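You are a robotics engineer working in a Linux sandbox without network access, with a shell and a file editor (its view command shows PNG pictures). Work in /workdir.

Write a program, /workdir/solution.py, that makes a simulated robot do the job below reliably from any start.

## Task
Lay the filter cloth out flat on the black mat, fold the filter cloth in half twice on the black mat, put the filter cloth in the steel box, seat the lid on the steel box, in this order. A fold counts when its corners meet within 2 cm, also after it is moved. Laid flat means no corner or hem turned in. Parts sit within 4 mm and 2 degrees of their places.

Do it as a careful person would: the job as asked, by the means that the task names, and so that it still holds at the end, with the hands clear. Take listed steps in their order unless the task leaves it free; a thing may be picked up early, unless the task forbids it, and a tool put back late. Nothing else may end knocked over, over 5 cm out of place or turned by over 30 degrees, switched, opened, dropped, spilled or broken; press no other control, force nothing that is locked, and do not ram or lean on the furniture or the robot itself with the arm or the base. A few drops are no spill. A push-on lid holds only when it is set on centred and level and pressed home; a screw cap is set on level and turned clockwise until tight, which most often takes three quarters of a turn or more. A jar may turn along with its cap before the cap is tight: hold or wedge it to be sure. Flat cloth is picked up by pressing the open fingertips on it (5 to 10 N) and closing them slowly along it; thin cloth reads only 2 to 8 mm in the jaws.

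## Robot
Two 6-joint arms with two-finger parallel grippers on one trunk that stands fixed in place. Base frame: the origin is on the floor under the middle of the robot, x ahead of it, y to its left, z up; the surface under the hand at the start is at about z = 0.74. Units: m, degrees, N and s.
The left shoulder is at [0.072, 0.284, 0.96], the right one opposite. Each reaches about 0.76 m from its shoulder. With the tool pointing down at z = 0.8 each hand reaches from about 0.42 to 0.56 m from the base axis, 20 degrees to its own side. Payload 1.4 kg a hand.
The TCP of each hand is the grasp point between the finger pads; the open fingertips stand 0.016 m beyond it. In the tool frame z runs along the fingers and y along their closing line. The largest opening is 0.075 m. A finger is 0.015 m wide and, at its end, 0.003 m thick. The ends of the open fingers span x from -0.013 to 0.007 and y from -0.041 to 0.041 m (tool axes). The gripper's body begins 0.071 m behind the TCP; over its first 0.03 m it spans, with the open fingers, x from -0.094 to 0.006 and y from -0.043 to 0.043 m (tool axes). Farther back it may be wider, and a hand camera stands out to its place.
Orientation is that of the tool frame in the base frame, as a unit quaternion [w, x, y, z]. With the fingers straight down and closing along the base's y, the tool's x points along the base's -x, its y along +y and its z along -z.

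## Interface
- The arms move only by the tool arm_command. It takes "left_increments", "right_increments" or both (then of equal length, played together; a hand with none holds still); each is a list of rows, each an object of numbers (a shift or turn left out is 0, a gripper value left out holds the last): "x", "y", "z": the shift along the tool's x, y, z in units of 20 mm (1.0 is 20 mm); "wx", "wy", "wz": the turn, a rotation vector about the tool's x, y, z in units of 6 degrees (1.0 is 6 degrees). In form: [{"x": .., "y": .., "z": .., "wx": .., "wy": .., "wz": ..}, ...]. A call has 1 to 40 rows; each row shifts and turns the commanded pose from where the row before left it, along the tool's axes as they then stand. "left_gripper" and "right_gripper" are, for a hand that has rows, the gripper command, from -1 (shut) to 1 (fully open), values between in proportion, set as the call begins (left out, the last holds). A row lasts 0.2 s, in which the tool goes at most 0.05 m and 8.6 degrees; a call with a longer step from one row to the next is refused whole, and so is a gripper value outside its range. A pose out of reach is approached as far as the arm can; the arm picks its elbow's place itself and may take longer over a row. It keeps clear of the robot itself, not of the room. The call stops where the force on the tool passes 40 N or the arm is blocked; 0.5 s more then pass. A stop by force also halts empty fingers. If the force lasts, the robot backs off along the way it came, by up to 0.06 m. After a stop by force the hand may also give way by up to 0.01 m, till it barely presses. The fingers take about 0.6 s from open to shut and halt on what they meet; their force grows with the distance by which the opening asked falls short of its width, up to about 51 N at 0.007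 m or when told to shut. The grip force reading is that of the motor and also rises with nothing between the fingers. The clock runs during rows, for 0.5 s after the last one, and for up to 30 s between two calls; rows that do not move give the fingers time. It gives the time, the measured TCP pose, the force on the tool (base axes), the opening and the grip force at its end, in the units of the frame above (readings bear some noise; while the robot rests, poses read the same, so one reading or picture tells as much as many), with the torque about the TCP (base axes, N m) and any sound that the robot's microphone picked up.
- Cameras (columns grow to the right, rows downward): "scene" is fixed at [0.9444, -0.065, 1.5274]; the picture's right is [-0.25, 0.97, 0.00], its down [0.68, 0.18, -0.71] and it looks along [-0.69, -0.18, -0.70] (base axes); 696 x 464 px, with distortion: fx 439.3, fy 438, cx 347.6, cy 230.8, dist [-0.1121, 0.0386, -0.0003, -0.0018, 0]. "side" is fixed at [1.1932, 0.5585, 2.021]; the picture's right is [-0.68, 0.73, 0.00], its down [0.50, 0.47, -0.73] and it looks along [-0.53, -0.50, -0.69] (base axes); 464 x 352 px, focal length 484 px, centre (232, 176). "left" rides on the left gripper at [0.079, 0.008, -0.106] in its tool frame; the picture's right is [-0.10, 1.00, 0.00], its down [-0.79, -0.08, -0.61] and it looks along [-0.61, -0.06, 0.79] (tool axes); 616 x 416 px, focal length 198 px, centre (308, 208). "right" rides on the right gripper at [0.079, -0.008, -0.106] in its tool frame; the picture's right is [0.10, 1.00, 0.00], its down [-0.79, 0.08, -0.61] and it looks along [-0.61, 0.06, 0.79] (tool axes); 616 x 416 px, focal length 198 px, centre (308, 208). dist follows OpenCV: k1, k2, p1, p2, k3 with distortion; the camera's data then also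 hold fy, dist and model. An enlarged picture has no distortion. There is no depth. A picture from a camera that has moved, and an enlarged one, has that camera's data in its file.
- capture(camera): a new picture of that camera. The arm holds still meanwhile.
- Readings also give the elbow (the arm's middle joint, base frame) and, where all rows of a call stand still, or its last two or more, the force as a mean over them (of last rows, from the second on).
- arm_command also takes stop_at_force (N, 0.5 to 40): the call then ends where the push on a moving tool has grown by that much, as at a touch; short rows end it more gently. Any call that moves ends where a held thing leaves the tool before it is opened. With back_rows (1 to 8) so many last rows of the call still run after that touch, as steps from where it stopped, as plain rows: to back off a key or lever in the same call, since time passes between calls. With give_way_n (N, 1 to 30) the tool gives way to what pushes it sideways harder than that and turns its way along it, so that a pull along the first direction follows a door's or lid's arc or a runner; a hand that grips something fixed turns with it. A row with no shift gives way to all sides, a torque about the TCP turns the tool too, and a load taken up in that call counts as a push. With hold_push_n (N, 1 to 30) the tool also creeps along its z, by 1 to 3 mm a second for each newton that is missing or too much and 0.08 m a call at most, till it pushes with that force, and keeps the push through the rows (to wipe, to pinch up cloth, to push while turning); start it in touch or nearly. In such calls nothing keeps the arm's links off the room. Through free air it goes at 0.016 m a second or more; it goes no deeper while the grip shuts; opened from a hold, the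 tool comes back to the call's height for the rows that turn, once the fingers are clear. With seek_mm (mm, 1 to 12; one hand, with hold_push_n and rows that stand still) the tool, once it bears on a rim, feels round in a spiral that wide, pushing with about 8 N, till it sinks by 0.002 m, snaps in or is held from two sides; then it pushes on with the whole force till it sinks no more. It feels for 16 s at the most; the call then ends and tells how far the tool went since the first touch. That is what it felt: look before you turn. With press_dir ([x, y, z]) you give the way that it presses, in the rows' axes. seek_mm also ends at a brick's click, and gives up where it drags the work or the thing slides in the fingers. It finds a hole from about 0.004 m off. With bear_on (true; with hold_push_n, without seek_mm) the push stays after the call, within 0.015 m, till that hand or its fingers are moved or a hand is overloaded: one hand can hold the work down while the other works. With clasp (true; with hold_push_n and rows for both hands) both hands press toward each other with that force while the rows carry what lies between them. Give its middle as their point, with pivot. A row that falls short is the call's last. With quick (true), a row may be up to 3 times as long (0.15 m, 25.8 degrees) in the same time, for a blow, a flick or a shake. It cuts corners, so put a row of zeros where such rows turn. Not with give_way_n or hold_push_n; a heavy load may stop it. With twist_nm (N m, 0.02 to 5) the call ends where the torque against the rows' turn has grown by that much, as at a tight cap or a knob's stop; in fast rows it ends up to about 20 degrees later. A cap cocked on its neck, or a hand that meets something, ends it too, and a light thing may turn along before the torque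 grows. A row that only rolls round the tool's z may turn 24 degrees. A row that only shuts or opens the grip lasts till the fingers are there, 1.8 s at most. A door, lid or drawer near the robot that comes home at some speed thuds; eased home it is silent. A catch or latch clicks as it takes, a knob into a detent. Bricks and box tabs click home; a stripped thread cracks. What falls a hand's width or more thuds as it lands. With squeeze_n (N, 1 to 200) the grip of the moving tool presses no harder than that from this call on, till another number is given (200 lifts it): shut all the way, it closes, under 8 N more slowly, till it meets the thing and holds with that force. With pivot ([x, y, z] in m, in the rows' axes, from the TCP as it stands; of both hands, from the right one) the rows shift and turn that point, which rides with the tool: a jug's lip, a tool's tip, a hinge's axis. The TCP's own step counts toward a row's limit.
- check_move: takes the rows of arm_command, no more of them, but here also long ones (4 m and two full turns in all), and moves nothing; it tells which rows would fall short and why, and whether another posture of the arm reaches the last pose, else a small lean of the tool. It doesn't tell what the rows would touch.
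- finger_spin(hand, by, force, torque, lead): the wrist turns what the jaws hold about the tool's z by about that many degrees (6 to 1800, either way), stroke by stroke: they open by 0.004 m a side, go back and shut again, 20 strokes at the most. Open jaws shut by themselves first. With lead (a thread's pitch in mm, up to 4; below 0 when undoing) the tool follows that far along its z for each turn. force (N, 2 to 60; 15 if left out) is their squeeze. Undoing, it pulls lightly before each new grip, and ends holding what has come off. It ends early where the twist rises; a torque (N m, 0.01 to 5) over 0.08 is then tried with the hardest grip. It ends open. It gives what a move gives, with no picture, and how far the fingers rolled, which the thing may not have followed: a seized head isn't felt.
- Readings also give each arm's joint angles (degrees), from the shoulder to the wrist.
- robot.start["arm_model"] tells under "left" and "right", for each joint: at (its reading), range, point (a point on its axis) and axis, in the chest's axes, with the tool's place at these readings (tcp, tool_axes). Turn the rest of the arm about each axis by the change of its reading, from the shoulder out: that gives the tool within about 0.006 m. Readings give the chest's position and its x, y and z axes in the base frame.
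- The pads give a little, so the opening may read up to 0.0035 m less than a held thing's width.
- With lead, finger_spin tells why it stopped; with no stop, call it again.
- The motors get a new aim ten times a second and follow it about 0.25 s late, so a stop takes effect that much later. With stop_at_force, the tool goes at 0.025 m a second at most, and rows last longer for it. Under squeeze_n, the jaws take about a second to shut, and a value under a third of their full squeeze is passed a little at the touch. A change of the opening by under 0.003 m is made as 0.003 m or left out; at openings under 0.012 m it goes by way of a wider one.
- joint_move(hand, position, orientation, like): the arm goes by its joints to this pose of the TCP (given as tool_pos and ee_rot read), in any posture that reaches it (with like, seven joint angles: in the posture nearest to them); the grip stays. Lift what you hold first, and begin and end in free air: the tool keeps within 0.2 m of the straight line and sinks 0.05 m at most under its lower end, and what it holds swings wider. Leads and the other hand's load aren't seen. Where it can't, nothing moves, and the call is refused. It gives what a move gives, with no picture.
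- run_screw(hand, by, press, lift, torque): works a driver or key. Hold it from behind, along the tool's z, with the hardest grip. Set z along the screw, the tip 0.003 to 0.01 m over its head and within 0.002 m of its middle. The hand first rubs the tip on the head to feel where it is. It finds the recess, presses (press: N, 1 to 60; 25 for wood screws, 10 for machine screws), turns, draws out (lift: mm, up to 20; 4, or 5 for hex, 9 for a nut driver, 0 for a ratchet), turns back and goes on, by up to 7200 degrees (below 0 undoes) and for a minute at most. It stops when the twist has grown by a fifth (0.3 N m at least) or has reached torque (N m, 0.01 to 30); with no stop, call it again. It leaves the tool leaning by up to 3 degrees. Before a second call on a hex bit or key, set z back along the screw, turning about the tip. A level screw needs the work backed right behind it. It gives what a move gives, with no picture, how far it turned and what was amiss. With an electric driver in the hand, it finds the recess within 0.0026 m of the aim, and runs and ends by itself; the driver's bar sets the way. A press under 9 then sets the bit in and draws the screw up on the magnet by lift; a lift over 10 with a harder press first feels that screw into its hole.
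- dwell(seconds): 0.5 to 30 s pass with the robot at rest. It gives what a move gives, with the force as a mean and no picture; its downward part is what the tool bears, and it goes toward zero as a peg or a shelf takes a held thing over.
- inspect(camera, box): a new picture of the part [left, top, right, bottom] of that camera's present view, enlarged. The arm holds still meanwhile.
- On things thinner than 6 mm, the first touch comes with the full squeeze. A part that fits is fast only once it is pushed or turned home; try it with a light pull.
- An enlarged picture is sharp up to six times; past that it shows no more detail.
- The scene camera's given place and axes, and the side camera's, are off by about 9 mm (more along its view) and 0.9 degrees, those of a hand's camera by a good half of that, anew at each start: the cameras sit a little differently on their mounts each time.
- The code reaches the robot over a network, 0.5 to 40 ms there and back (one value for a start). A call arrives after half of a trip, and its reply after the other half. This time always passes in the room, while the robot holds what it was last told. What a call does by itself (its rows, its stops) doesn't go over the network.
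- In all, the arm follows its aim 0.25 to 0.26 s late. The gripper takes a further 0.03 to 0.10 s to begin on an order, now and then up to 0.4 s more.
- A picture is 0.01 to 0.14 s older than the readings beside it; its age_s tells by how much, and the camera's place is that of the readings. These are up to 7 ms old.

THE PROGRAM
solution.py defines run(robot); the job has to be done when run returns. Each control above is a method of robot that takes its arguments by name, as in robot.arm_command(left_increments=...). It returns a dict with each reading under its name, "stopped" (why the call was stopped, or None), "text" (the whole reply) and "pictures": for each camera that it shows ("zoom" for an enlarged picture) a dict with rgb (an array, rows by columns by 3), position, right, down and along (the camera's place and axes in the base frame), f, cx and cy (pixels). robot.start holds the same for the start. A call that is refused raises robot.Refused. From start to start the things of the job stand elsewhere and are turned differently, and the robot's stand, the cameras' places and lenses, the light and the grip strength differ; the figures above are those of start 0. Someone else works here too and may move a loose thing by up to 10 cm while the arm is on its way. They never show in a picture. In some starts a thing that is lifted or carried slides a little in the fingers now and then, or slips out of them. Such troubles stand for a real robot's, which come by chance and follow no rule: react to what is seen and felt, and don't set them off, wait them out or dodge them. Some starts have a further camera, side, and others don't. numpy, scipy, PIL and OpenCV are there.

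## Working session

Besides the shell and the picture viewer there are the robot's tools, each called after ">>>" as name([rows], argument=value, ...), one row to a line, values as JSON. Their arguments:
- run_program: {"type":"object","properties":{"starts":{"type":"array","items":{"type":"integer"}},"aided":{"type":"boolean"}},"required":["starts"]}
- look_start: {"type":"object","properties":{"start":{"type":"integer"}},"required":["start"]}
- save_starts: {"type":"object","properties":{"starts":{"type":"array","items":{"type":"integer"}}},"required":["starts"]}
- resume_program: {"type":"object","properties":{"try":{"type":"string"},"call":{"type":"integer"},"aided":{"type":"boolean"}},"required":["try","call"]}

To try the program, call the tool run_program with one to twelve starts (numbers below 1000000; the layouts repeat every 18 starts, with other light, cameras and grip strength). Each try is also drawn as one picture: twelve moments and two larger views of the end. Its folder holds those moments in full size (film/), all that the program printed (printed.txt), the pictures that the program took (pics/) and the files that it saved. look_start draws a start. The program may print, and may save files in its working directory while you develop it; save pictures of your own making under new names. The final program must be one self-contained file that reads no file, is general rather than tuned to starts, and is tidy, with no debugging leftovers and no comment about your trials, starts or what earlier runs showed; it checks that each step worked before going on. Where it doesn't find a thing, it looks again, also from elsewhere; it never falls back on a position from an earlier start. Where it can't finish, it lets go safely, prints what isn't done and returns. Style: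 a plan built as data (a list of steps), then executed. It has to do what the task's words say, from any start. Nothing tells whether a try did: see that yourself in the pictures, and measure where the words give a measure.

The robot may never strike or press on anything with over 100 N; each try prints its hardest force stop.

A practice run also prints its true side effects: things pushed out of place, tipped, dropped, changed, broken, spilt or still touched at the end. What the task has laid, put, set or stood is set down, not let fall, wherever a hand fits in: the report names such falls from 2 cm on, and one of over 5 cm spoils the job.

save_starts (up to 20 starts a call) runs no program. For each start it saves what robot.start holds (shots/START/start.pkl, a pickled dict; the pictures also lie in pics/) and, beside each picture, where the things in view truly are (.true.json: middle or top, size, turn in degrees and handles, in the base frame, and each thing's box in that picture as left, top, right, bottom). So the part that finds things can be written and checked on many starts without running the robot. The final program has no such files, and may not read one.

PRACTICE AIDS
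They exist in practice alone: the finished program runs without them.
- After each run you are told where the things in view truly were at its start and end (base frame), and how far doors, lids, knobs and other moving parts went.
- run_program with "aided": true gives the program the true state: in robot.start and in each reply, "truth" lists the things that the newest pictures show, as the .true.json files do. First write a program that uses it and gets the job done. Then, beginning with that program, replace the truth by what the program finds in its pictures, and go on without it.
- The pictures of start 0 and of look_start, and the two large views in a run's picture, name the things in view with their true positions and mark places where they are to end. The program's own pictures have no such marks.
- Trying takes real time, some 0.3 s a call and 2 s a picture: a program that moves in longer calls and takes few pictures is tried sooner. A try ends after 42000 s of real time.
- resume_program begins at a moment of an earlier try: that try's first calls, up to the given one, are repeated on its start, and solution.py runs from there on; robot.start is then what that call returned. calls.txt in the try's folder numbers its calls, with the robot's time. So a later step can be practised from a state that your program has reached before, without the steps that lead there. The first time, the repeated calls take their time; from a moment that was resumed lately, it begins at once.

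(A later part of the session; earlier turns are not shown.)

```bash
cd /workdir && cat src/d_motion.py src/e_setup.py
```

```text
# ---------------------------------------------------------------- motion

JOINT_SIGNS = {'left': np.array([-1, 1, 1, 1, 1, 1]), 'right': np.array([1, 1, 1, 1, -1, -1])}
JOINT_STIFFNESS = np.array([80., 80, 80, 10, 10, 10])
JOINT_EASE = np.array([1, 1, 1, 0.5, 0.3, 0.3])
OPEN = 0.075
ROW_TIME = 0.2
GRIPPER_BALLS = np.array([[-0.044, 0, -0.12, 0.04], [-0.066, 0, -0.085, 0.045], [-0.022, 0, -0.085, 0.045],
                          [0.04, 0, -0.105, 0.014], [0.085, 0, -0.112, 0.021], [-0.02, 0, -0.045, 0.032],
                          [-0.008, 0, -0.015, 0.02], [-0.003, 0, 0.005, 0.012]])
PLATE = np.array([[-0.09, -0.432, 0.795], [0.161, 0.432, 0.858]])
PLATE_MARGINS = np.array([0.017, 0.015, 0.017, 0.017, 0.034, 0.035, 0.015, 0.016, 0.038, 0.038, 0.048])
ARM_GAP = 0.02


def grip_axes(facing, tilt=0.0, tilt_heading=None):
    """Tool axes with the camera looking along facing, and the fingers tilted toward tilt_heading."""
    toward = facing if tilt_heading is None else tilt_heading
    return turn(-tilt * np.r_[left_of(direction(toward)), 0]) @ about_z(facing) @ FINGERS_DOWN


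def gap_between(balls, others):
    return (norm(balls[:, None, :3] - others[:, :3], axis=2) - balls[:, 3:] - others[:, 3]).min()


def tip_jacobian(q):
    def tip(angles):
        tcp, axes = chain(angles)[3:]
        return tcp + axes @ TCP_TO_TIP
    return np.array([(tip(q + 1e-4 * e) - tip(q)) / 1e-4 for e in np.eye(6)]).T


class Hand:
    """One arm, addressed by the true pose of the point between its fingertips."""

    def __init__(self, name, survey, start, obstacles):
        self.name, self.survey, self.obstacles = name, survey, obstacles
        self.read(start)
        self.aim = self.q.copy()
        self.goal = self.q.copy()
        self.load, self.support, self.burden = np.zeros(6), np.zeros(6), 0.0
        self.opening, self.astray = OPEN, False

    def read(self, reply):
        angles = np.array(reply[self.name + '_joint angles'])[[0, 1, 3, 4, 5, 6]]
        self.q = rad(angles - [0, 0, 0, 0, 90, 0]) * JOINT_SIGNS[self.name]
        self.width = reply[self.name + '_grip_width']
        self.force = self.survey.stand()[1] @ reply[self.name + '_wrist_force']

    @property
    def foot(self):
        return self.survey.foot_pose(self.name)[0]

    def pose(self, q=None):
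        tcp, axes = self.survey.tool_pose(self.name, self.q if q is None else q)
        return tcp + axes @ TCP_TO_TIP, axes

    @property
    def tip(self):
        return self.pose()[0]

    def joints(self, tip, axes):
        return self.survey.joints_for(self.name, tip - axes @ TCP_TO_TIP, axes)

    def crowding(self, q):
        """How far each part of the hand intrudes on the room kept round the robot, the table and the things on it."""
        balls = self.balls(q)[-11:]
        shift, swing = self.survey.stand()
        centres = (balls[:, :3] - shift) @ swing
        gaps = [norm(centres - np.clip(centres, *PLATE), axis=1) - balls[:, 3] - PLATE_MARGINS,
                norm(balls[3:, :2] - self.foot[:2], axis=1) - balls[3:, 3] - 0.07,
                balls[:-3, 2] - balls[:-3, 3] - MAT_Z - 0.015]
        gaps += [thing.gaps(balls[:-2]) - 0.013 for thing in self.obstacles.values()]
        return np.maximum(-np.concatenate(gaps), 0)

    def can_take(self, q, intrusion=0.0):
        return joint_room(q) > rad(2) and self.crowding(q).max() <= intrusion

    def reach(self, tip, axes, guess=None, hinge=None):
        """Joint angles that put the fingertips there, the axes turned as little as need be, and that about the hinge."""
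        def misfit(q):
            place, actual = self.pose(q)
            error = turn_vector(actual @ axes.T)
            error = error if hinge is None else error - 0.7 * (error @ hinge) * hinge
            return np.r_[(place - tip) / 0.0005, error / rad(10), self.crowding(q) / 0.001]

        low, high = JOINT_LOW + rad(2), JOINT_HIGH - rad(2)
        q = self.joints(tip, axes)
        guess = q if guess is None else guess
        if self.can_take(q) and abs(q[5] - guess[5]) < np.pi:
            return q
        return least_squares(misfit, np.clip(guess, low + 0.01, high - 0.01), bounds=(low, high), ftol=1e-3,
                             max_nfev=60).x

    def shifted(self, q, tip):
        """Joint angles near these that bring the fingertips to this place nearby."""
        for _ in range(3):
            slopes = self.survey.foot_pose(self.name)[1] @ tip_jacobian(q) * JOINT_EASE
            step = slopes.T @ np.linalg.solve(slopes @ slopes.T + 1e-4 * np.eye(3), tip - self.pose(q)[0])
            q = np.clip(q + JOINT_EASE * step, JOINT_LOW - rad(2), JOINT_HIGH + rad(2))
        return q

    def outward(self, xy):
        return heading(np.asarray(xy)[:2] - self.foot[:2])

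    def balls(self, q=None):
        """Balls (x, y, z, radius) that cover the arm; the last eight are the hand."""
        q = (self.q if q is None else q) + self.survey.x[self.survey.part[self.name]][:6]
        elbow, joint, wrist, tcp, axes = chain(q)
        motor = wrist + 0.055 * np.cross(about_z(q[0])[:, 1], unit(joint - wrist))
        centres = np.vstack([np.linspace(0 * elbow, elbow, 6), np.linspace(elbow, joint, 6), wrist, motor,
                             tcp + GRIPPER_BALLS[:, :3] @ axes.T])
        foot, lean = self.survey.foot_pose(self.name)
        return np.c_[foot + centres @ lean.T, np.r_[np.full(14, 0.042), GRIPPER_BALLS[:, 3]]]

    def fingers(self, q, opening):
        """Balls that cover the fingers at this opening."""
        tip, axes = self.pose(q)
        return np.array([np.r_[tip + axes @ [x, side * (opening / 2 + y), z], radius] for side in (1, -1)
                         for x, y, z, radius in ((0, 0, -0.006, 0.008), (-0.004, 0.002, -0.024, 0.012),
                                                 (-0.01, 0.004, -0.045, 0.018))])

    def bearing(self, force, q=None):
        """The joint offsets with which the fingertips exert this force."""
        return tip_jacobian(self.q if q is None else q).T @ (self.survey.stand()[1].T @ force) / JOINT_STIFFNESS

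    def aims_along(self, path, load):
        """Joint aims that make the sticking joints follow the path, bear the hand's burden and end with this load."""
        usual = stiction(self.q)
        lead = np.clip(self.aim - self.q - self.load - self.support, -1.8 * usual, 1.8 * usual)
        ways = first_ways = np.sign(lead)
        surplus = np.maximum(np.abs(lead) - usual, -rad(0.15)) * (np.abs(lead) > 0.6 * usual) * (not self.load.any())
        driven, last, aims = np.zeros(6, bool), self.q, []
        for k, q in enumerate(path):
            moves, presses = np.abs(q - last) > rad(0.1), np.abs(load) > 0.5 * usual
            ways = np.where(presses, np.sign(load), np.where(moves, np.sign(q - last), ways))
            driven, last = driven | moves | presses, np.where(moves, q, last)
            kept = (ways == first_ways) * (np.abs(q - self.q) < rad(15)) * ~presses
            lead = lead + driven * np.clip(ways * (stiction(q) + kept * surplus) - lead, -rad(1.6), rad(1.6))
            share = min((k + 1) / max(len(path) - 1, 1), 1)
            self.support = self.bearing(self.burden * UP, q) if self.burden else np.zeros(6)
            aims.append(q + lead + self.support + self.load + share * (load - self.load))
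        return aims


def row_between(before, after):
    """The row that leads from one set of joint angles to another."""
    (tcp, axes), (next_tcp, next_axes) = chain(before)[3:], chain(after)[3:]
    numbers = np.r_[axes.T @ (next_tcp - tcp) / 0.02, turn_vector(axes.T @ next_axes) / rad(6)]
    return dict(zip(('x', 'y', 'z', 'wx', 'wy', 'wz'), numbers.tolist()))


def row_length(before, after):
    """That row's share of the longest step allowed."""
    numbers = list(row_between(before, after).values())
    return max(norm(numbers[:3]) * 0.02 / 0.049, norm(numbers[3:]) * 6 / 8.4)


def short_steps(before, after):
    """The way between two sets of joint angles for each hand, cut into steps that a row can make."""
    parts = int(np.ceil(max(row_length(a, b) for a, b in zip(before, after))))
    if parts <= 1:
        return [after]
    stops = np.linspace(before, after, parts + 1)
    return [step for a, b in zip(stops, stops[1:]) for step in short_steps(a, b)]


def paced(path):
    """The path (steps by hands by joints), slowed where it is fast and eased in and out."""
    lengths = np.array([max(max(row_length(a, b) for a, b in zip(before, after)), np.abs(after - before).max() / rad(13))
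                        for before, after in zip(path, path[1:])])
    gone = np.cumsum(lengths) - lengths / 2
    allowed = np.minimum(np.sqrt(0.04 + np.minimum(0.5 * gone, 0.22 * (lengths.sum() - gone))), 0.86)
    times = np.r_[0, np.cumsum(np.maximum(lengths / allowed, 1))]
    return interp1d(times, path, axis=0)(np.linspace(0, times[-1], int(np.ceil(times[-1] - 0.01)) + 1))


class Rig:
    """Both arms and all cameras."""

    def __init__(self, robot, survey):
        self.robot, self.survey, self.obstacles, self.time = robot, survey, {}, 0.0
        self.left, self.right = self.hands = [Hand(name, survey, robot.start, self.obstacles) for name in HANDS]

    def other(self, hand):
        return self.right if hand is self.left else self.left

    def hidden(self, view):
        """Where the robot may stand between the camera and the table."""
        mask = np.uint8(~view.clear_of_gripper())
        shift, swing = self.survey.stand()
        plate = np.array([[x, y, z] for x in np.linspace(*PLATE[:, 0], 3) for y in np.linspace(*PLATE[:, 1], 9)
                          for z in PLATE[:, 2]]) @ swing.T + shift
        plate = plate[(plate - view.place) @ view.axes[:, 2] > 0.05]
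        if len(plate):
            cv2.fillConvexPoly(mask, cv2.convexHull(np.int32(view.project(plate))), 1)
        for hand in self.hands:
            for ball in hand.balls()[:0 if hand.name == view.camera else None]:
                depth = (ball[:3] - view.place) @ view.axes[:, 2]
                if depth > 0.1:
                    radius = (ball[3] + 0.022) * view.focal[0] * norm(ball[:3] - view.place) / depth ** 2
                    cv2.circle(mask, tuple(int(n) for n in view.project(ball[:3])), int(radius), 1, -1)
        return mask > 0

    def read(self, reply):
        for hand in self.hands:
            hand.read(reply)
        self.time = reply['time_s']
        return reply

    def anchor(self, hand):
        """Make the pose where the hand is its commanded pose, which is unknown after a row fell short."""
        q = hand.q.copy()
        tcp, axes = chain(q)[3:]
        angles = np.degrees(q * JOINT_SIGNS[hand.name]) + [0, 0, 0, 0, 90, 0]
        with suppress(self.robot.Refused):
            self.read(self.robot.joint_move(hand=hand.name, position=(self.survey.foot[hand.name] + tcp).tolist(),
                                            orientation=np.roll(Rotation.from_matrix(axes).as_quat(), 1).tolist(),
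                                            like=np.insert(angles, 2, 0).tolist()))
            hand.aim, hand.astray = q, False
        note('anchor', hand.name, not hand.astray)

    def command(self, steps, **arguments):
        """One call that leads the hands' aims through these steps; its reply, and the number of rows that ran."""
        for hand, aims in steps.items():
            arguments[hand.name + '_increments'] = [row_between(a, b) for a, b in zip([hand.aim] + aims, aims)]
        reply = self.read(self.robot.arm_command(**arguments))
        short = dict(re.findall(r'(\w+) hand out of reach.*?row (\d+)', reply['text'])) if len(steps) == 2 else {}
        count = min([len(aims)] + [int(row) for row in short.values()])
        for hand, aims in steps.items():
            hand.aim, hand.astray = aims[count - 1], hand.astray or hand.name in short
            if reply['stopped']:
                hand.aim, hand.goal, hand.astray = hand.q.copy(), hand.q.copy(), False
                hand.load, hand.support = np.zeros(6), np.zeros(6)
            if hand.astray and hand.tip[2] > MAT_Z + 0.025:
                self.anchor(hand)
        return reply, count

    def set_jaws(self, openings):
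        for hand, opening in openings.items():
            hand.opening = opening
        return {hand.name + '_gripper': float(2 * opening / OPEN - 1) for hand, opening in openings.items()}

    def play(self, paths, openings=None, loads=None, **options):
        """Run joint paths of equal length; False if the robot stopped short of their end."""
        hands, aims = list(paths), []
        path = paced(np.stack([[hand.q] + list(paths[hand]) for hand in hands], 1))
        for k, hand in enumerate(hands):
            load = (loads or {}).get(hand, np.zeros(6))
            aims.append(hand.aims_along(list(path[1:, k]) + [path[-1, k]], load))
            hand.goal, hand.load = path[-1, k], load
        steps = [np.array([hand.aim for hand in hands])]
        for step in np.stack(aims, 1):
            steps += short_steps(steps[-1], step)
        steps, jaws, setbacks = steps[1:], self.set_jaws(openings or {}), 0
        while steps:
            chunk = (short_steps(np.array([hand.aim for hand in hands]), steps[0]) + steps[1:])
            reply, count = self.command({hand: [step[k] for step in chunk[:40]] for k, hand in enumerate(hands)},
                                        **jaws, **options)
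            setbacks += count < len(chunk[:40])
            if reply['stopped'] or 'meet the other arm' in reply['text'] or setbacks > 3:
                return False
            steps, jaws = chunk[count:], {}
        return True

    def skirt(self, before, after, depth=3):
        """The step from one set of joint angles to the next, with more stops where it would cut close by something."""
        middle = {hand: (before[hand] + q) / 2 for hand, q in after.items()}
        cutting = [hand for hand, q in middle.items() if hand.crowding(q).max() > 0.007]
        if not cutting or not depth:
            return [after]
        for hand in cutting:
            place = (hand.pose(before[hand])[0] + hand.pose(after[hand])[0]) / 2
            middle[hand] = hand.reach(place, hand.pose(middle[hand])[1], middle[hand])
        if any(hand.crowding(middle[hand]).max() > 0.007 for hand in cutting):
            return [after]
        return self.skirt(before, middle, depth - 1) + self.skirt(middle, after, depth - 1)

    def trace(self, routes, speed, rows=1, arcs=False):
        """Joint paths that lead the fingertips in step through lists of joint angles, straight or round the shoulder."""
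        steps = [{hand: hand.q for hand in routes}]
        stops = {hand: [(hand.pose(q)[0], q) for q in [hand.q] + route] for hand, route in routes.items()}
        for k in range(len(next(iter(routes.values())))):
            legs = {hand: stop[k] + stop[k + 1] for hand, stop in stops.items()}
            count = max(max(norm(end - tip) / (speed * ROW_TIME), np.abs(end_q - q).max() / rad(12))
                        for tip, q, end, end_q in legs.values())
            for share in np.linspace(0, 1, max(int(np.ceil(count)), rows) + 1)[1:]:
                step = {}
                for hand, (tip, q, end, end_q) in legs.items():
                    place = tip + share * (end - tip)
                    if arcs:
                        radii = norm(np.array([tip, end])[:, :2] - hand.foot[:2], axis=1)
                        place[:2] = hand.foot[:2] + np.interp(share, [0, 1], radii) * direction(hand.outward(place))
                    step[hand] = hand.shifted(q + share * (end_q - q), place)
                    if share < 1 and hand.crowding(step[hand]).max() > 0.003:
                        step[hand] = hand.reach(place, hand.pose(step[hand])[1], step[hand])
                steps += self.skirt(steps[-1], step)
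        return {hand: [step[hand] for step in steps[1:]] for hand in routes}

    def line(self, routes, speed=0.2, rows=1, **extras):
        return self.play(self.trace(routes, speed, rows), **extras)

    def swing(self, goals, **extras):
        """Go to these joint angles by the shortest way."""
        count = int(max(np.abs(q - hand.q).max() / rad(12) for hand, q in goals.items())) + 2
        return self.play({hand: np.linspace(hand.q, q, count)[1:] for hand, q in goals.items()}, **extras)

    def travel(self, goals, **extras):
        """Go through free air to these joint angles, one hand waiting for the other where they would meet."""
        paths = self.trace({hand: [q] for hand, q in goals.items()}, 0.25, arcs=True)
        count = len(next(iter(paths.values())))
        balls = [[hand.balls(q) for q in [hand.q] + paths.get(hand, [hand.q] * count)] for hand in self.hands]

        def steps(wait):
            return np.clip(np.arange(count + abs(wait) + 1)[:, None] - np.maximum([wait, -wait], 0), 0, count)

        def gap(wait):
            return min(gap_between(balls[0][i], balls[1][j]) for i, j in steps(wait))

        wait = max((0, -count // 2, count // 2, -count, count), key=lambda wait: min(gap(wait), ARM_GAP))
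        return self.play({hand: [([hand.q] + paths[hand])[k] for k in ks[1:]]
                          for hand, ks in zip(self.hands, steps(wait).T) if hand in goals}, **extras)

    def settle(self, hands, within=0.003, tries=2):
        """Nudge the joints until the fingertips rest where they were last sent."""
        for _ in range(tries):
            astray = [hand for hand in hands if norm(hand.tip - hand.pose(hand.goal)[0]) > within]
            if astray:
                self.play({hand: [hand.goal] for hand in astray})

    def grip(self, openings, rows=2, **options):
        """Set the fingers' openings while the arms keep their aim."""
        self.command({hand: [hand.aim] * rows for hand in openings}, **self.set_jaws(openings), **options)

    def rest(self, seconds):
        self.read(self.robot.dwell(seconds=seconds))

    def look(self, camera):
        """A new picture; that of a hand camera is fitted to the mat."""
        for pause in (0, 1.0):
            if pause:
                self.rest(pause)
            view = self.survey.view(camera, self.robot.capture(camera=camera)['pictures'][camera])
            view.registered = camera not in HANDS or self.survey.register(view)
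            if view.registered:
                break
        view.hidden = self.hidden(view)
        return view

    def glance(self, hand):
        """A new picture of a hand's camera, placed by the arm's readings alone."""
        return self.survey.view(hand.name, self.robot.capture(camera=hand.name)['pictures'][hand.name])

    def zoom(self, view, points, margin=0.0):
        """An enlarged picture, from where the view was taken, of the part round these points."""
        spots = np.array([point + margin * np.array([x, y, 0]) for point in points for x in (-1, 1) for y in (-1, 1)])
        pixels, size = view.project(spots), np.array(view.rgb.shape[1::-1])
        span = size * np.clip((np.ptp(pixels, axis=0) / size).max(), 1 / 6, 1)
        corner = np.clip((pixels.min(0) + pixels.max(0) - span) / 2, 0, size - span)
        box = [int(n) for n in np.r_[corner, corner + span]]
        close = self.survey.view(view.camera, self.robot.inspect(camera=view.camera, box=box)['pictures']['zoom'])
        close.place, close.axes = view.place, view.axes
        close.hidden = self.hidden(close)
        return close

    def fixed_views(self, points, margin=0.0):
        """Enlarged pictures of these points from the cameras that stand in the room."""
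        return [self.zoom(self.survey.view(*start), points, margin) for start in self.survey.fixed.items()]

    def close_views(self, hands, points, margin):
        """Enlarged pictures of these points from the cameras in the room and those of these hands."""
        return self.fixed_views(points, margin) + [self.zoom(self.look(hand.name), points, margin) for hand in hands]


# ---------------------------------------------------------------- getting ready

def start_survey(robot):
    """Find the mat and fit the fixed cameras to it."""
    pictures = dict(robot.start['pictures'])
    fixed = [name for name in ('scene', 'side') if name in pictures]
    for camera in fixed * 3:
        view = View(camera, pictures[camera])
        mat = find_mat(view)
        if mat is not None:
            break
        pictures[camera] = robot.capture(camera=camera)['pictures'][camera]
    else:
        raise Failed('the mat is not in view')
    survey = Survey(robot.start, *mat)
    survey.white[camera] = view.white
    for camera in fixed:
        view = survey.view(camera, pictures[camera])
        measure_white(view)
        survey.register(view)
        measure_white(view)
        survey.white[camera] = view.white
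        survey.fixed[camera] = pictures[camera]
    return survey


def survey_poses(hand):
    """Poses high over the table from which the hand's camera sees the sides of the mat."""
    middle = hand.outward((0, 0))
    inward = -1 if hand.name == 'left' else 1
    poses = []
    for swing, reach, height, tilt, roll in ((-18, 0.33, 0.27, 8, 25), (-12, 0.42, 0.20, 12, -20),
                                             (-25, 0.47, 0.16, 20, 60), (-22, 0.40, 0.25, 42, 0)):
        way = middle + inward * rad(swing)
        poses.append(hand.reach(at(hand.foot[:2] + reach * direction(way), height),
                                grip_axes(way + inward * rad(roll), rad(tilt), way)))
    return poses


def learn_arms(rig):
    """Show each hand's camera the mat from several poses."""
    views = {hand: [] for hand in rig.hands}
    for poses in zip(*[survey_poses(hand) for hand in rig.hands]):
        rig.swing(dict(zip(rig.hands, poses)))
        for hand in rig.hands:
            view = rig.look(hand.name)
            if view.registered and measure_white(view):
                rig.survey.white[hand.name] = view.white
            views[hand].append(view)
    for hand in rig.hands:
        rig.survey.register_fingers(hand.name, views[hand])
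```

```bash
cd /workdir && cat src/f_cloth_vision.py src/g_cloth_hands.py
```

```text
# ---------------------------------------------------------------- seeing the cloth

TABLE_GRID = Grid((-0.30, -0.47), (0.37, 0.50), 0.001)


def disc(radius):
    return cv2.getStructuringElement(cv2.MORPH_ELLIPSE, (2 * radius + 1,) * 2)


def largest_patch(mask):
    """The outline of the mask's largest patch as (row, column) cells, and the patch with its holes filled."""
    outlines = cv2.findContours(np.uint8(mask), cv2.RETR_EXTERNAL, cv2.CHAIN_APPROX_NONE)[0]
    filled = np.zeros(mask.shape, np.uint8)
    if not outlines:
        return np.zeros((0, 2)), filled > 0
    outline = max(outlines, key=cv2.contourArea)
    return outline[:, 0, ::-1], cv2.drawContours(filled, [outline], 0, 1, -1) > 0


def table_pixels(view):
    """Where the view shows the table top or what lies on it."""
    rows, columns = view.rgb.shape[:2]
    pixels = np.stack(np.meshgrid(np.arange(2, columns, 4), np.arange(2, rows, 4)), -1)
    xy = view.on_plane(pixels)[..., :2]
    on_table = (xy @ SIDE_NORMALS[:, :2].T < TABLE_SIDES + [-0.005, 0.03, 0.03, 0]).all(-1)
    return cv2.resize(np.uint8(on_table), (columns, rows), interpolation=cv2.INTER_NEAREST) > 0


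def cloth_pixels(view):
    """Where the view shows the cloth: bright, and of a hue that no blend of wood and grey has."""
    logs = np.log(cv2.GaussianBlur(view.rgb.astype(np.float32), (0, 0), 2.0) + 4)
    tint = logs[..., :2] - logs[..., 1:] - view.white
    hue, light = tint[..., 1] - 1.47 * tint[..., 0], view.logs[..., 1]
    usable = table_pixels(view) & (view.rgb[..., 2] < 246)
    plain = usable & (hue < 0.055)
    if plain.sum() > 2000:
        hue = hue - np.median(hue[plain])
    hued = usable & (hue > 0.045) & (tint[..., 1] > 0.08) & ((view.rgb[..., 0] < 248) | (tint[..., 1] < 0.25))
    sure = cv2.erode(np.uint8(hued), disc(4)) > 0
    if sure.sum() < 30:
        return np.zeros(light.shape, bool)
    level = np.percentile(light[sure], 60)
    dark = plain & (light < level - 0.5) & view.grey() & ~view.hidden
    floor = np.median(light[dark]) + 0.2 if dark.sum() > 2000 else level - 0.7
    core = cv2.morphologyEx(np.uint8(hued & (light > floor)), cv2.MORPH_OPEN, disc(2))
    rim = ((cv2.dilate(core, disc(3)) > 0) & (light > np.maximum(cv2.dilate(light, disc(3)) - 0.42, floor))
           & (view.tint()[..., 0] < 0.14) & (tint[..., 1] > 0.09))
    mask = np.uint8(rim | (cv2.erode(core, disc(3)) > 0))
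    return cv2.medianBlur(cv2.morphologyEx(mask, cv2.MORPH_CLOSE, disc(2)), 3) > 0


class Outline:
    """The cloth's outline on the mat's plane, as points a millimetre apart, counter-clockwise."""

    def __init__(self, mask):
        cells, self.mask = largest_patch(mask)
        self.area = self.mask.sum() * TABLE_GRID.step ** 2
        self.points = np.zeros((0, 2))
        if self.area > 5e-4:
            xy = gaussian_filter1d(TABLE_GRID.place(cells), 1.0, axis=0, mode='wrap')
            xy = xy if cv2.contourArea(np.float32(xy), True) > 0 else xy[::-1]
            along = np.r_[0, np.cumsum(norm(np.diff(xy, axis=0), axis=1))]
            self.points = np.stack([np.interp(np.arange(0, along[-1], 0.001), along, c) for c in xy.T], 1)
            self.middle = TABLE_GRID.place(np.argwhere(self.mask).mean(0))

    def peaks(self, arm, widest):
        """Where the outline, taken at this scale, turns left most sharply."""
        if len(self.points) < 4 * arm:
            return []
        ahead, behind = (unit(np.roll(self.points, -k, 0) - self.points) for k in (arm, -arm))
        angles = np.arctan2((left_of(ahead) * behind).sum(1), (ahead * behind).sum(1)) % (2 * np.pi)
        return np.flatnonzero((angles == minimum_filter1d(angles, arm, mode='wrap')) & (angles < widest))

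    @cached_property
    def corners(self):
        """The pointed places of the outline, and the square corners whose tips stand up or are turned in."""
        pointed = [Corner(np.roll(self.points, -k, 0), 4, 32, 0.001) for k in self.peaks(22, rad(135))]
        cropped = [Corner(np.roll(self.points, -k, 0), 26, 70, 0.016) for k in self.peaks(55, rad(120))]
        corners = []
        for corner in sorted(pointed + [c for c in cropped if c.doubt < 6 and c.blunt > 0.003], key=lambda c: c.doubt):
            if all(norm(corner.xy - other.xy) > 0.028 for other in corners):
                corners.append(corner)
        return corners

    def nearest(self, xy):
        return int(norm(self.points - xy, axis=1).argmin())

    def bulge(self, start, end, skip=0.0):
        """How far the outline strays from the straight line between two of its places, the shorter way round."""
        first, last = sorted((self.nearest(start), self.nearest(end)))
        arc = min(self.points[first:last + 1], np.vstack([self.points[last:], self.points[:first + 1]]), key=len)
        middle = np.minimum(norm(arc - start, axis=1), norm(arc - end, axis=1)) >= skip
        return np.abs((arc[middle] - start) @ left_of(unit(end - start))).max(initial=0)

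    def quad(self, ahead):
        """The corners near-left, far-left, far-right and near-right of a four-cornered outline, else None."""
        if len(self.corners) < 4:
            return None
        ways = [a * ahead + b * left_of(ahead) for a, b in ((-1, 1), (1, 1), (1, -1), (-1, -1))]
        quad = [max(self.corners, key=lambda corner: corner.xy @ way) for way in ways]
        return quad if len(set(quad)) == 4 else None


class Corner:
    """A corner of an outline that starts there: where its sides meet, how much of its tip is missing, how sure it is."""

    def __init__(self, points, first, last, missing):
        sides, anchors, wobble = [], [], 0
        for stretch in (points[first:last], points[-first:-last:-1]):
            anchor, way = stretch.mean(0), np.linalg.svd(stretch - stretch.mean(0))[2][0]
            wobble = max(wobble, np.abs((stretch - anchor) @ left_of(way)).max())
            sides.append(way * np.sign(way @ (stretch[-1] - stretch[0])))
            anchors.append(anchor)
        steps = np.linalg.lstsq(np.transpose([sides[0], -sides[1]]), anchors[1] - anchors[0], rcond=None)[0]
        crossing = anchors[0] + steps[0] * sides[0]
        self.inward = unit(sides[0] + sides[1])
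        self.blunt = max(((np.vstack([points[:last], points[-last:]]) - crossing) @ self.inward).min(), 0)
        self.xy = crossing if self.blunt < missing + 0.003 else points[0]
        self.angle = np.arccos(np.clip(sides[0] @ sides[1], -1, 1))
        self.doubt = (((self.angle - np.pi / 2) / rad(12)) ** 2 + (max(self.blunt - missing, 0) / 0.0015) ** 2
                      + (wobble / 0.0015) ** 2 + missing / 0.008)


def cloth_outline(views):
    """The outline of what some view shows as cloth and no view shows as bare."""
    cloth, bare = False, False
    for view in views:
        pixels, light = cloth_pixels(view), view.logs[..., 1]
        pale = ~pixels & ~view.wood() & (light > (np.median(light[pixels]) - 0.3 if pixels.any() else np.inf))
        unknown = view.hidden | (cv2.dilate(cv2.erode(np.uint8(pale), disc(2)), disc(4)) > 0)
        shown = np.uint8(TABLE_GRID.draw(view, pixels, MAT_Z + 0.001) > 0.5)
        filled = largest_patch(cv2.morphologyEx(shown, cv2.MORPH_CLOSE, disc(9)))[1]
        cloth, bare = cloth | filled, bare | (TABLE_GRID.draw(view, ~unknown, MAT_Z + 0.001) > 0.9) & ~filled
    return Outline(cv2.morphologyEx(np.uint8(cloth & ~bare), cv2.MORPH_OPEN, disc(1)))


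# ---------------------------------------------------------------- handling the cloth

CLOTH_SIDE = 0.318
LAYER = 0.002
SCOOP_OPENINGS = {1: 0.038, 2: 0.042, 4: 0.05}
SCOOP_MARGIN = 0.006
SCOOP_DEPTH = {1: 0.018, 2: 0.016, 4: 0.02}
SCOOP_LEANS = {1: rad(3.2), 2: rad(5.5), 4: rad(12)}
SWEEP_LEAN = rad(7)
JAW_SPEED = 0.026
PRESS_FORCE = 2.0
HOVER = 0.09
HOLDING = 0.0011


def side_of(hand):
    return 1 if hand.name == 'left' else -1


def upright(hand, tip, facing=None, tilt=0.0):
    """Joint angles for this place with the fingers pointing down as nearly as they can, facing so or as now."""
    way = hand.outward(tip)
    roll = np.clip(hand.q[5] if facing is None else facing - way, JOINT_LOW[5], JOINT_HIGH[5])
    guess = np.r_[hand.joints(tip, grip_axes(way, tilt))[:5], roll]
    return hand.reach(tip, grip_axes(way + roll, tilt, way), guess, np.r_[left_of(direction(way)), 0])


def watch_pose(hand, xy):
    """A pose high by the shoulder from which the hand's camera sees this place clear of the fingers."""
    way, far = hand.outward(xy), norm(xy - hand.foot[:2])
    tilt = np.clip(np.arctan2(far - 0.13, 0.45) - rad(8), rad(12), rad(45))
    return upright(hand, at(hand.foot[:2] + 0.24 * direction(way), 0.33), way, tilt)


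def park_pose(hand):
    """A pose off to the arm's own side, out of the other's way and of the cameras' view."""
    way = hand.outward((0, 0)) / 4 + side_of(hand) * rad(55)
    return upright(hand, at(hand.foot[:2] + 0.27 * direction(way), 0.3), way, rad(20))


def tipped(toward, angle):
    """The turn that tips this level direction downward."""
    return turn(np.r_[left_of(toward), 0] * angle)


class Scoop:
    """A grasp in which one finger holds the cloth down and the other sweeps a corner over the mat up against it."""

    def __init__(self, hand, xy, bisector, layers, swing, side, least_tilt, steeper=0.0):
        self.hand, self.xy, self.bisector, self.layers = hand, xy, bisector, layers
        self.style, self.opening = (swing, side, least_tilt), SCOOP_OPENINGS[layers]
        self.inward = direction(heading(bisector) + swing)
        self.facing = hand.outward(xy) + wrap(heading(self.inward) + side * np.pi / 2 - hand.outward(xy))
        self.middle = xy + self.inward * (self.opening / 2 - SCOOP_MARGIN) + self.opening / 2 * (
            bisector - self.inward * np.cos(swing))
        self.pinch = self.middle + self.opening / 2 * self.inward
        self.lean = SCOOP_LEANS[layers] + steeper
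        for self.tilt in np.arange(least_tilt, rad(43), rad(2)):
            self.axes = grip_axes(self.facing, self.tilt)
            self.q = hand.joints(at(self.middle), self.leaning(0))
            self.possible = hand.can_take(self.q)
            if self.possible:
                break
        fingers = hand.fingers(self.q, self.opening)
        self.possible = self.possible and all(thing.gaps(fingers).min() > 0.004 for thing in hand.obstacles.values())
        self.balls = hand.balls(self.q)
        self.cost = (self.tilt / rad(30)) ** 2 + (swing / rad(25)) ** 2

    def leaning(self, shut):
        """Axes that keep the outer finger on the mat when the jaws are so far shut."""
        return tipped(self.inward, -self.lean - SWEEP_LEAN * shut ** 2) @ self.axes

    def pose(self, height, xy=None, shut=0.0):
        tip = at(self.middle if xy is None else xy, height + 0.005 * np.sin(self.tilt) + self.layers * LAYER / 4)
        return self.hand.reach(tip, self.leaning(shut), self.q, self.axes[:, 1])

    def aimed(self, outline, within, steeper):
        """This scoop, put right by an outline seen from close by; None if its place is not in that."""
        if not len(outline.points):
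            return None
        corners = [corner.xy for corner in outline.corners if corner.inward @ self.bisector > 0.3]
        places = sorted(corners, key=lambda xy: norm(xy - self.xy)) + [outline.points[outline.nearest(self.xy)]]
        xy = next((xy for xy in places if norm(xy - self.xy) < within), None)
        return None if xy is None else Scoop(self.hand, xy, self.bisector, self.layers, *self.style, steeper)

    def miss(self):
        return self.hand.tip[:2] - self.middle

    def leaves_layer(self, view):
        """Whether the hand's camera shows cloth still lying outside the outer finger."""
        spots = [at(self.pinch - back * self.inward + aside * unit(self.axes[:2, 0]), LAYER)
                 for back in np.linspace(0.012, 0.02, 5) for aside in np.linspace(0, 0.006, 4)]
        share = view.sample(np.float32(cloth_pixels(view)), view.project(spots)).mean()
        note('  left behind', float(share))
        return share > 0.5

    def hem(self, toward):
        """The heading of the corner's hem that runs more nearly that way."""
        angle = wrap(heading(toward) - heading(self.bisector))
        return heading(toward) - angle + np.copysign(np.pi / 4, angle)

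    def carrying(self, hem, yaw, over, bend):
        """Axes that keep a line of this heading level, the cloth yawed, turned over about it and bent at the tips."""
        body = left_of(direction(hem)) * np.sign(left_of(direction(hem)) @ self.bisector)
        return about_z(yaw) @ tipped(body, over) @ tipped(self.inward, bend - np.pi / 2) @ self.axes


def scoop_options(hand, corner, layers=1, tilts=(0,), swings=(0, 15, -15, 30, -30)):
    """The scoops of this corner that the hand can make, the easiest first."""
    options = [Scoop(hand, corner.xy, corner.inward, layers, rad(swing), side, rad(tilt))
               for swing in swings for side in (1, -1) for tilt in tilts]
    return sorted((scoop for scoop in options if scoop.possible), key=lambda scoop: scoop.cost)


def touch_down(rig, scoops):
    """Set the open fingertips on their places, once more if they miss."""
    rig.line({s.hand: [s.pose(0.024)] for s in scoops}, rows=3)
    astray, leads = scoops, dict.fromkeys(scoops, 0.0)
    for again in (False, True):
        rig.line({s.hand: [s.pose(0.009, s.middle + leads[s])] for s in astray}, rows=2)
        rig.line({s.hand: [s.pose(-0.003, s.middle + leads[s])] for s in astray}, speed=0.03,
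                 loads={s.hand: s.hand.bearing(-PRESS_FORCE * UP) for s in astray})
        note(' miss', *[np.array([s.miss() @ s.inward, s.miss() @ left_of(s.inward)]) for s in astray])
        astray = [s for s in astray if not -0.007 < s.miss() @ s.inward < 0.004 or norm(s.miss()) > 0.008]
        if again or not astray:
            break
        leads = {s: -0.7 * s.miss() for s in astray}
        rig.line({s.hand: [s.pose(0.02, s.middle + leads[s])] for s in astray}, rows=2)


def sweep(rig, scoops):
    """Shut the jaws slowly while each hand follows its inner finger's place."""
    closed = JAW_SPEED * ROW_TIME * np.arange(1, max(s.opening for s in scoops) / JAW_SPEED / ROW_TIME + 1)
    paths = {s.hand: [s.pose(-0.003, s.hand.tip[:2] + shut * (s.pinch - s.hand.tip[:2]), shut)
                      for shut in np.minimum(closed / s.opening, 1)] for s in scoops}
    rig.play(paths, openings=dict.fromkeys(paths, 0.0), loads={hand: hand.load for hand in paths}, squeeze_n=30)
    if max(hand.width for hand in paths) > 0.006:
        rig.rest(0.5)
    note('  swept', *[f'w{s.hand.width * 1e4:.0f} lag {(s.pinch - s.hand.tip[:2]) @ s.inward * 1e3:.0f} z{(s.hand.tip[2] - MAT_Z) * 1e3:.1f}' for s in scoops])
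    for scoop in scoops:
        scoop.pinch = scoop.hand.tip[:2]
    rig.line({s.hand: [s.pose(0.012, s.pinch, 1)] for s in scoops}, speed=0.1)


def take(rig, scoops, within=0.025):
    """Look closely, set the open fingers down and sweep the corners up; the scoops as made, or None."""
    made = {scoop.hand: scoop for scoop in scoops}
    idle = {hand: park_pose(hand) for hand in rig.hands if hand not in made}
    for tried in range(3):
        if not rig.travel({s.hand: s.pose(HOVER) for s in scoops} | idle, openings={s.hand: s.opening for s in scoops}):
            return None
        idle = {}
        scoops = [s.aimed(cloth_outline([rig.look(s.hand.name)]), within + 0.01 * tried, rad(3) * tried) for s in scoops]
        if None in scoops:
            note('aim failed')
            return None
        made.update({s.hand: s for s in scoops})
        touch_down(rig, scoops)
        note(*[f'press {s.hand.name[0]} {(s.xy * 1e3).round()} in {np.degrees(heading(s.inward)):.0f} face {np.degrees(s.facing):.0f} tilt {np.degrees(s.tilt):.0f} z{(s.hand.tip[2] - MAT_Z) * 1e3:.0f} off {s.miss() @ s.inward * 1e3:.0f},{s.miss() @ left_of(s.inward) * 1e3:.0f} F{s.hand.force[2]:.0f} |' for s in scoops])
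        sweep(rig, scoops)
        stage('held', scoops)
        scoops = [s for s in scoops if s.hand.width < HOLDING or s.layers > 1 and s.leaves_layer(rig.glance(s.hand))]
        if not scoops:
            return list(made.values())
        rig.line({s.hand: [s.pose(0.008, s.xy + SCOOP_DEPTH[s.layers] * s.bisector, 1)] for s in scoops}, speed=0.05)
        let_go(rig, [scoop.hand for scoop in scoops])
    return None


def let_go(rig, hands, opening=0.018):
    """Open the fingers a little and draw them back off the cloth."""
    rig.grip(dict.fromkeys(hands, opening), rows=2)
    routes = {}
    for hand in hands:
        tip, axes = hand.pose()
        routes[hand] = [hand.reach(tip - back * axes[:, 2] + up * UP, axes, hand.q)
                        for back, up in ((0.024, 0.006), (0.04, 0.03))]
    rig.line(routes, speed=0.12)


def wipe_off(rig, ways, opening=0.013):
    """Open the fingers a little and draw each hand off its corner the way that the corner points."""
    rig.grip(dict.fromkeys(ways, opening), rows=2)
    routes = {}
    for hand, way in ways.items():
        tip, axes = hand.pose()
        routes[hand] = [hand.reach(tip + np.r_[out * way, up], axes, hand.q) for out, up in ((0.028, 0.003), (0.036, 0.045))]
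    rig.line(routes, speed=0.08)


def pinch_anywhere(rig, outline):
    """Pinch the cloth up where it is deepest and a hand gets at it; that hand, or None."""
    depth = cv2.distanceTransform(np.uint8(outline.mask), cv2.DIST_L2, 3)[::12, ::12]
    cells = np.argwhere(depth > 8)
    for xy in TABLE_GRID.place(12 * cells[np.argsort(-depth[tuple(cells.T)])])[:80]:
        hand = min(rig.hands, key=lambda hand: norm(xy - hand.foot[:2]))
        low, high = (upright(hand, at(xy, height), hand.outward(xy)) for height in (0.002, 0.12))
        clear = all(thing.gaps(hand.fingers(low, 0.04)).min() > 0.006 for thing in rig.obstacles.values())
        if clear and not rig.obstacles['lid'].outside(xy) < 0 and norm(hand.pose(low)[0] - at(xy)) < 0.006:
            rig.travel({hand: high, rig.other(hand): park_pose(rig.other(hand))}, openings={hand: 0.04})
            rig.line({hand: [upright(hand, at(xy, 0.03))]}, speed=0.12)
            rig.line({hand: [low]}, speed=0.03, loads={hand: hand.bearing(-PRESS_FORCE * UP, low)})
            rig.grip({hand: 0.0}, rows=9, squeeze_n=30)
            rig.line({hand: [high]}, speed=0.12)
            return hand if hand.width > HOLDING else None
    return None


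def put_down(rig):
    """Lower whatever the hands still hold to just over the mat, and let it go."""
    for hand in rig.hands:
        if hand.opening == 0 and hand.width > HOLDING and hand.tip[2] > MAT_Z + 0.04:
            side = side_of(hand)
            place = np.clip(hand.tip[:2] * [1, side], [-0.12, 0.08], [0.05, 0.14]) * [1, side]
            rig.line({hand: [upright(hand, at(place, 0.015))]}, speed=0.15)
        if hand.opening == 0:
            let_go(rig, [hand], 0.03)
```

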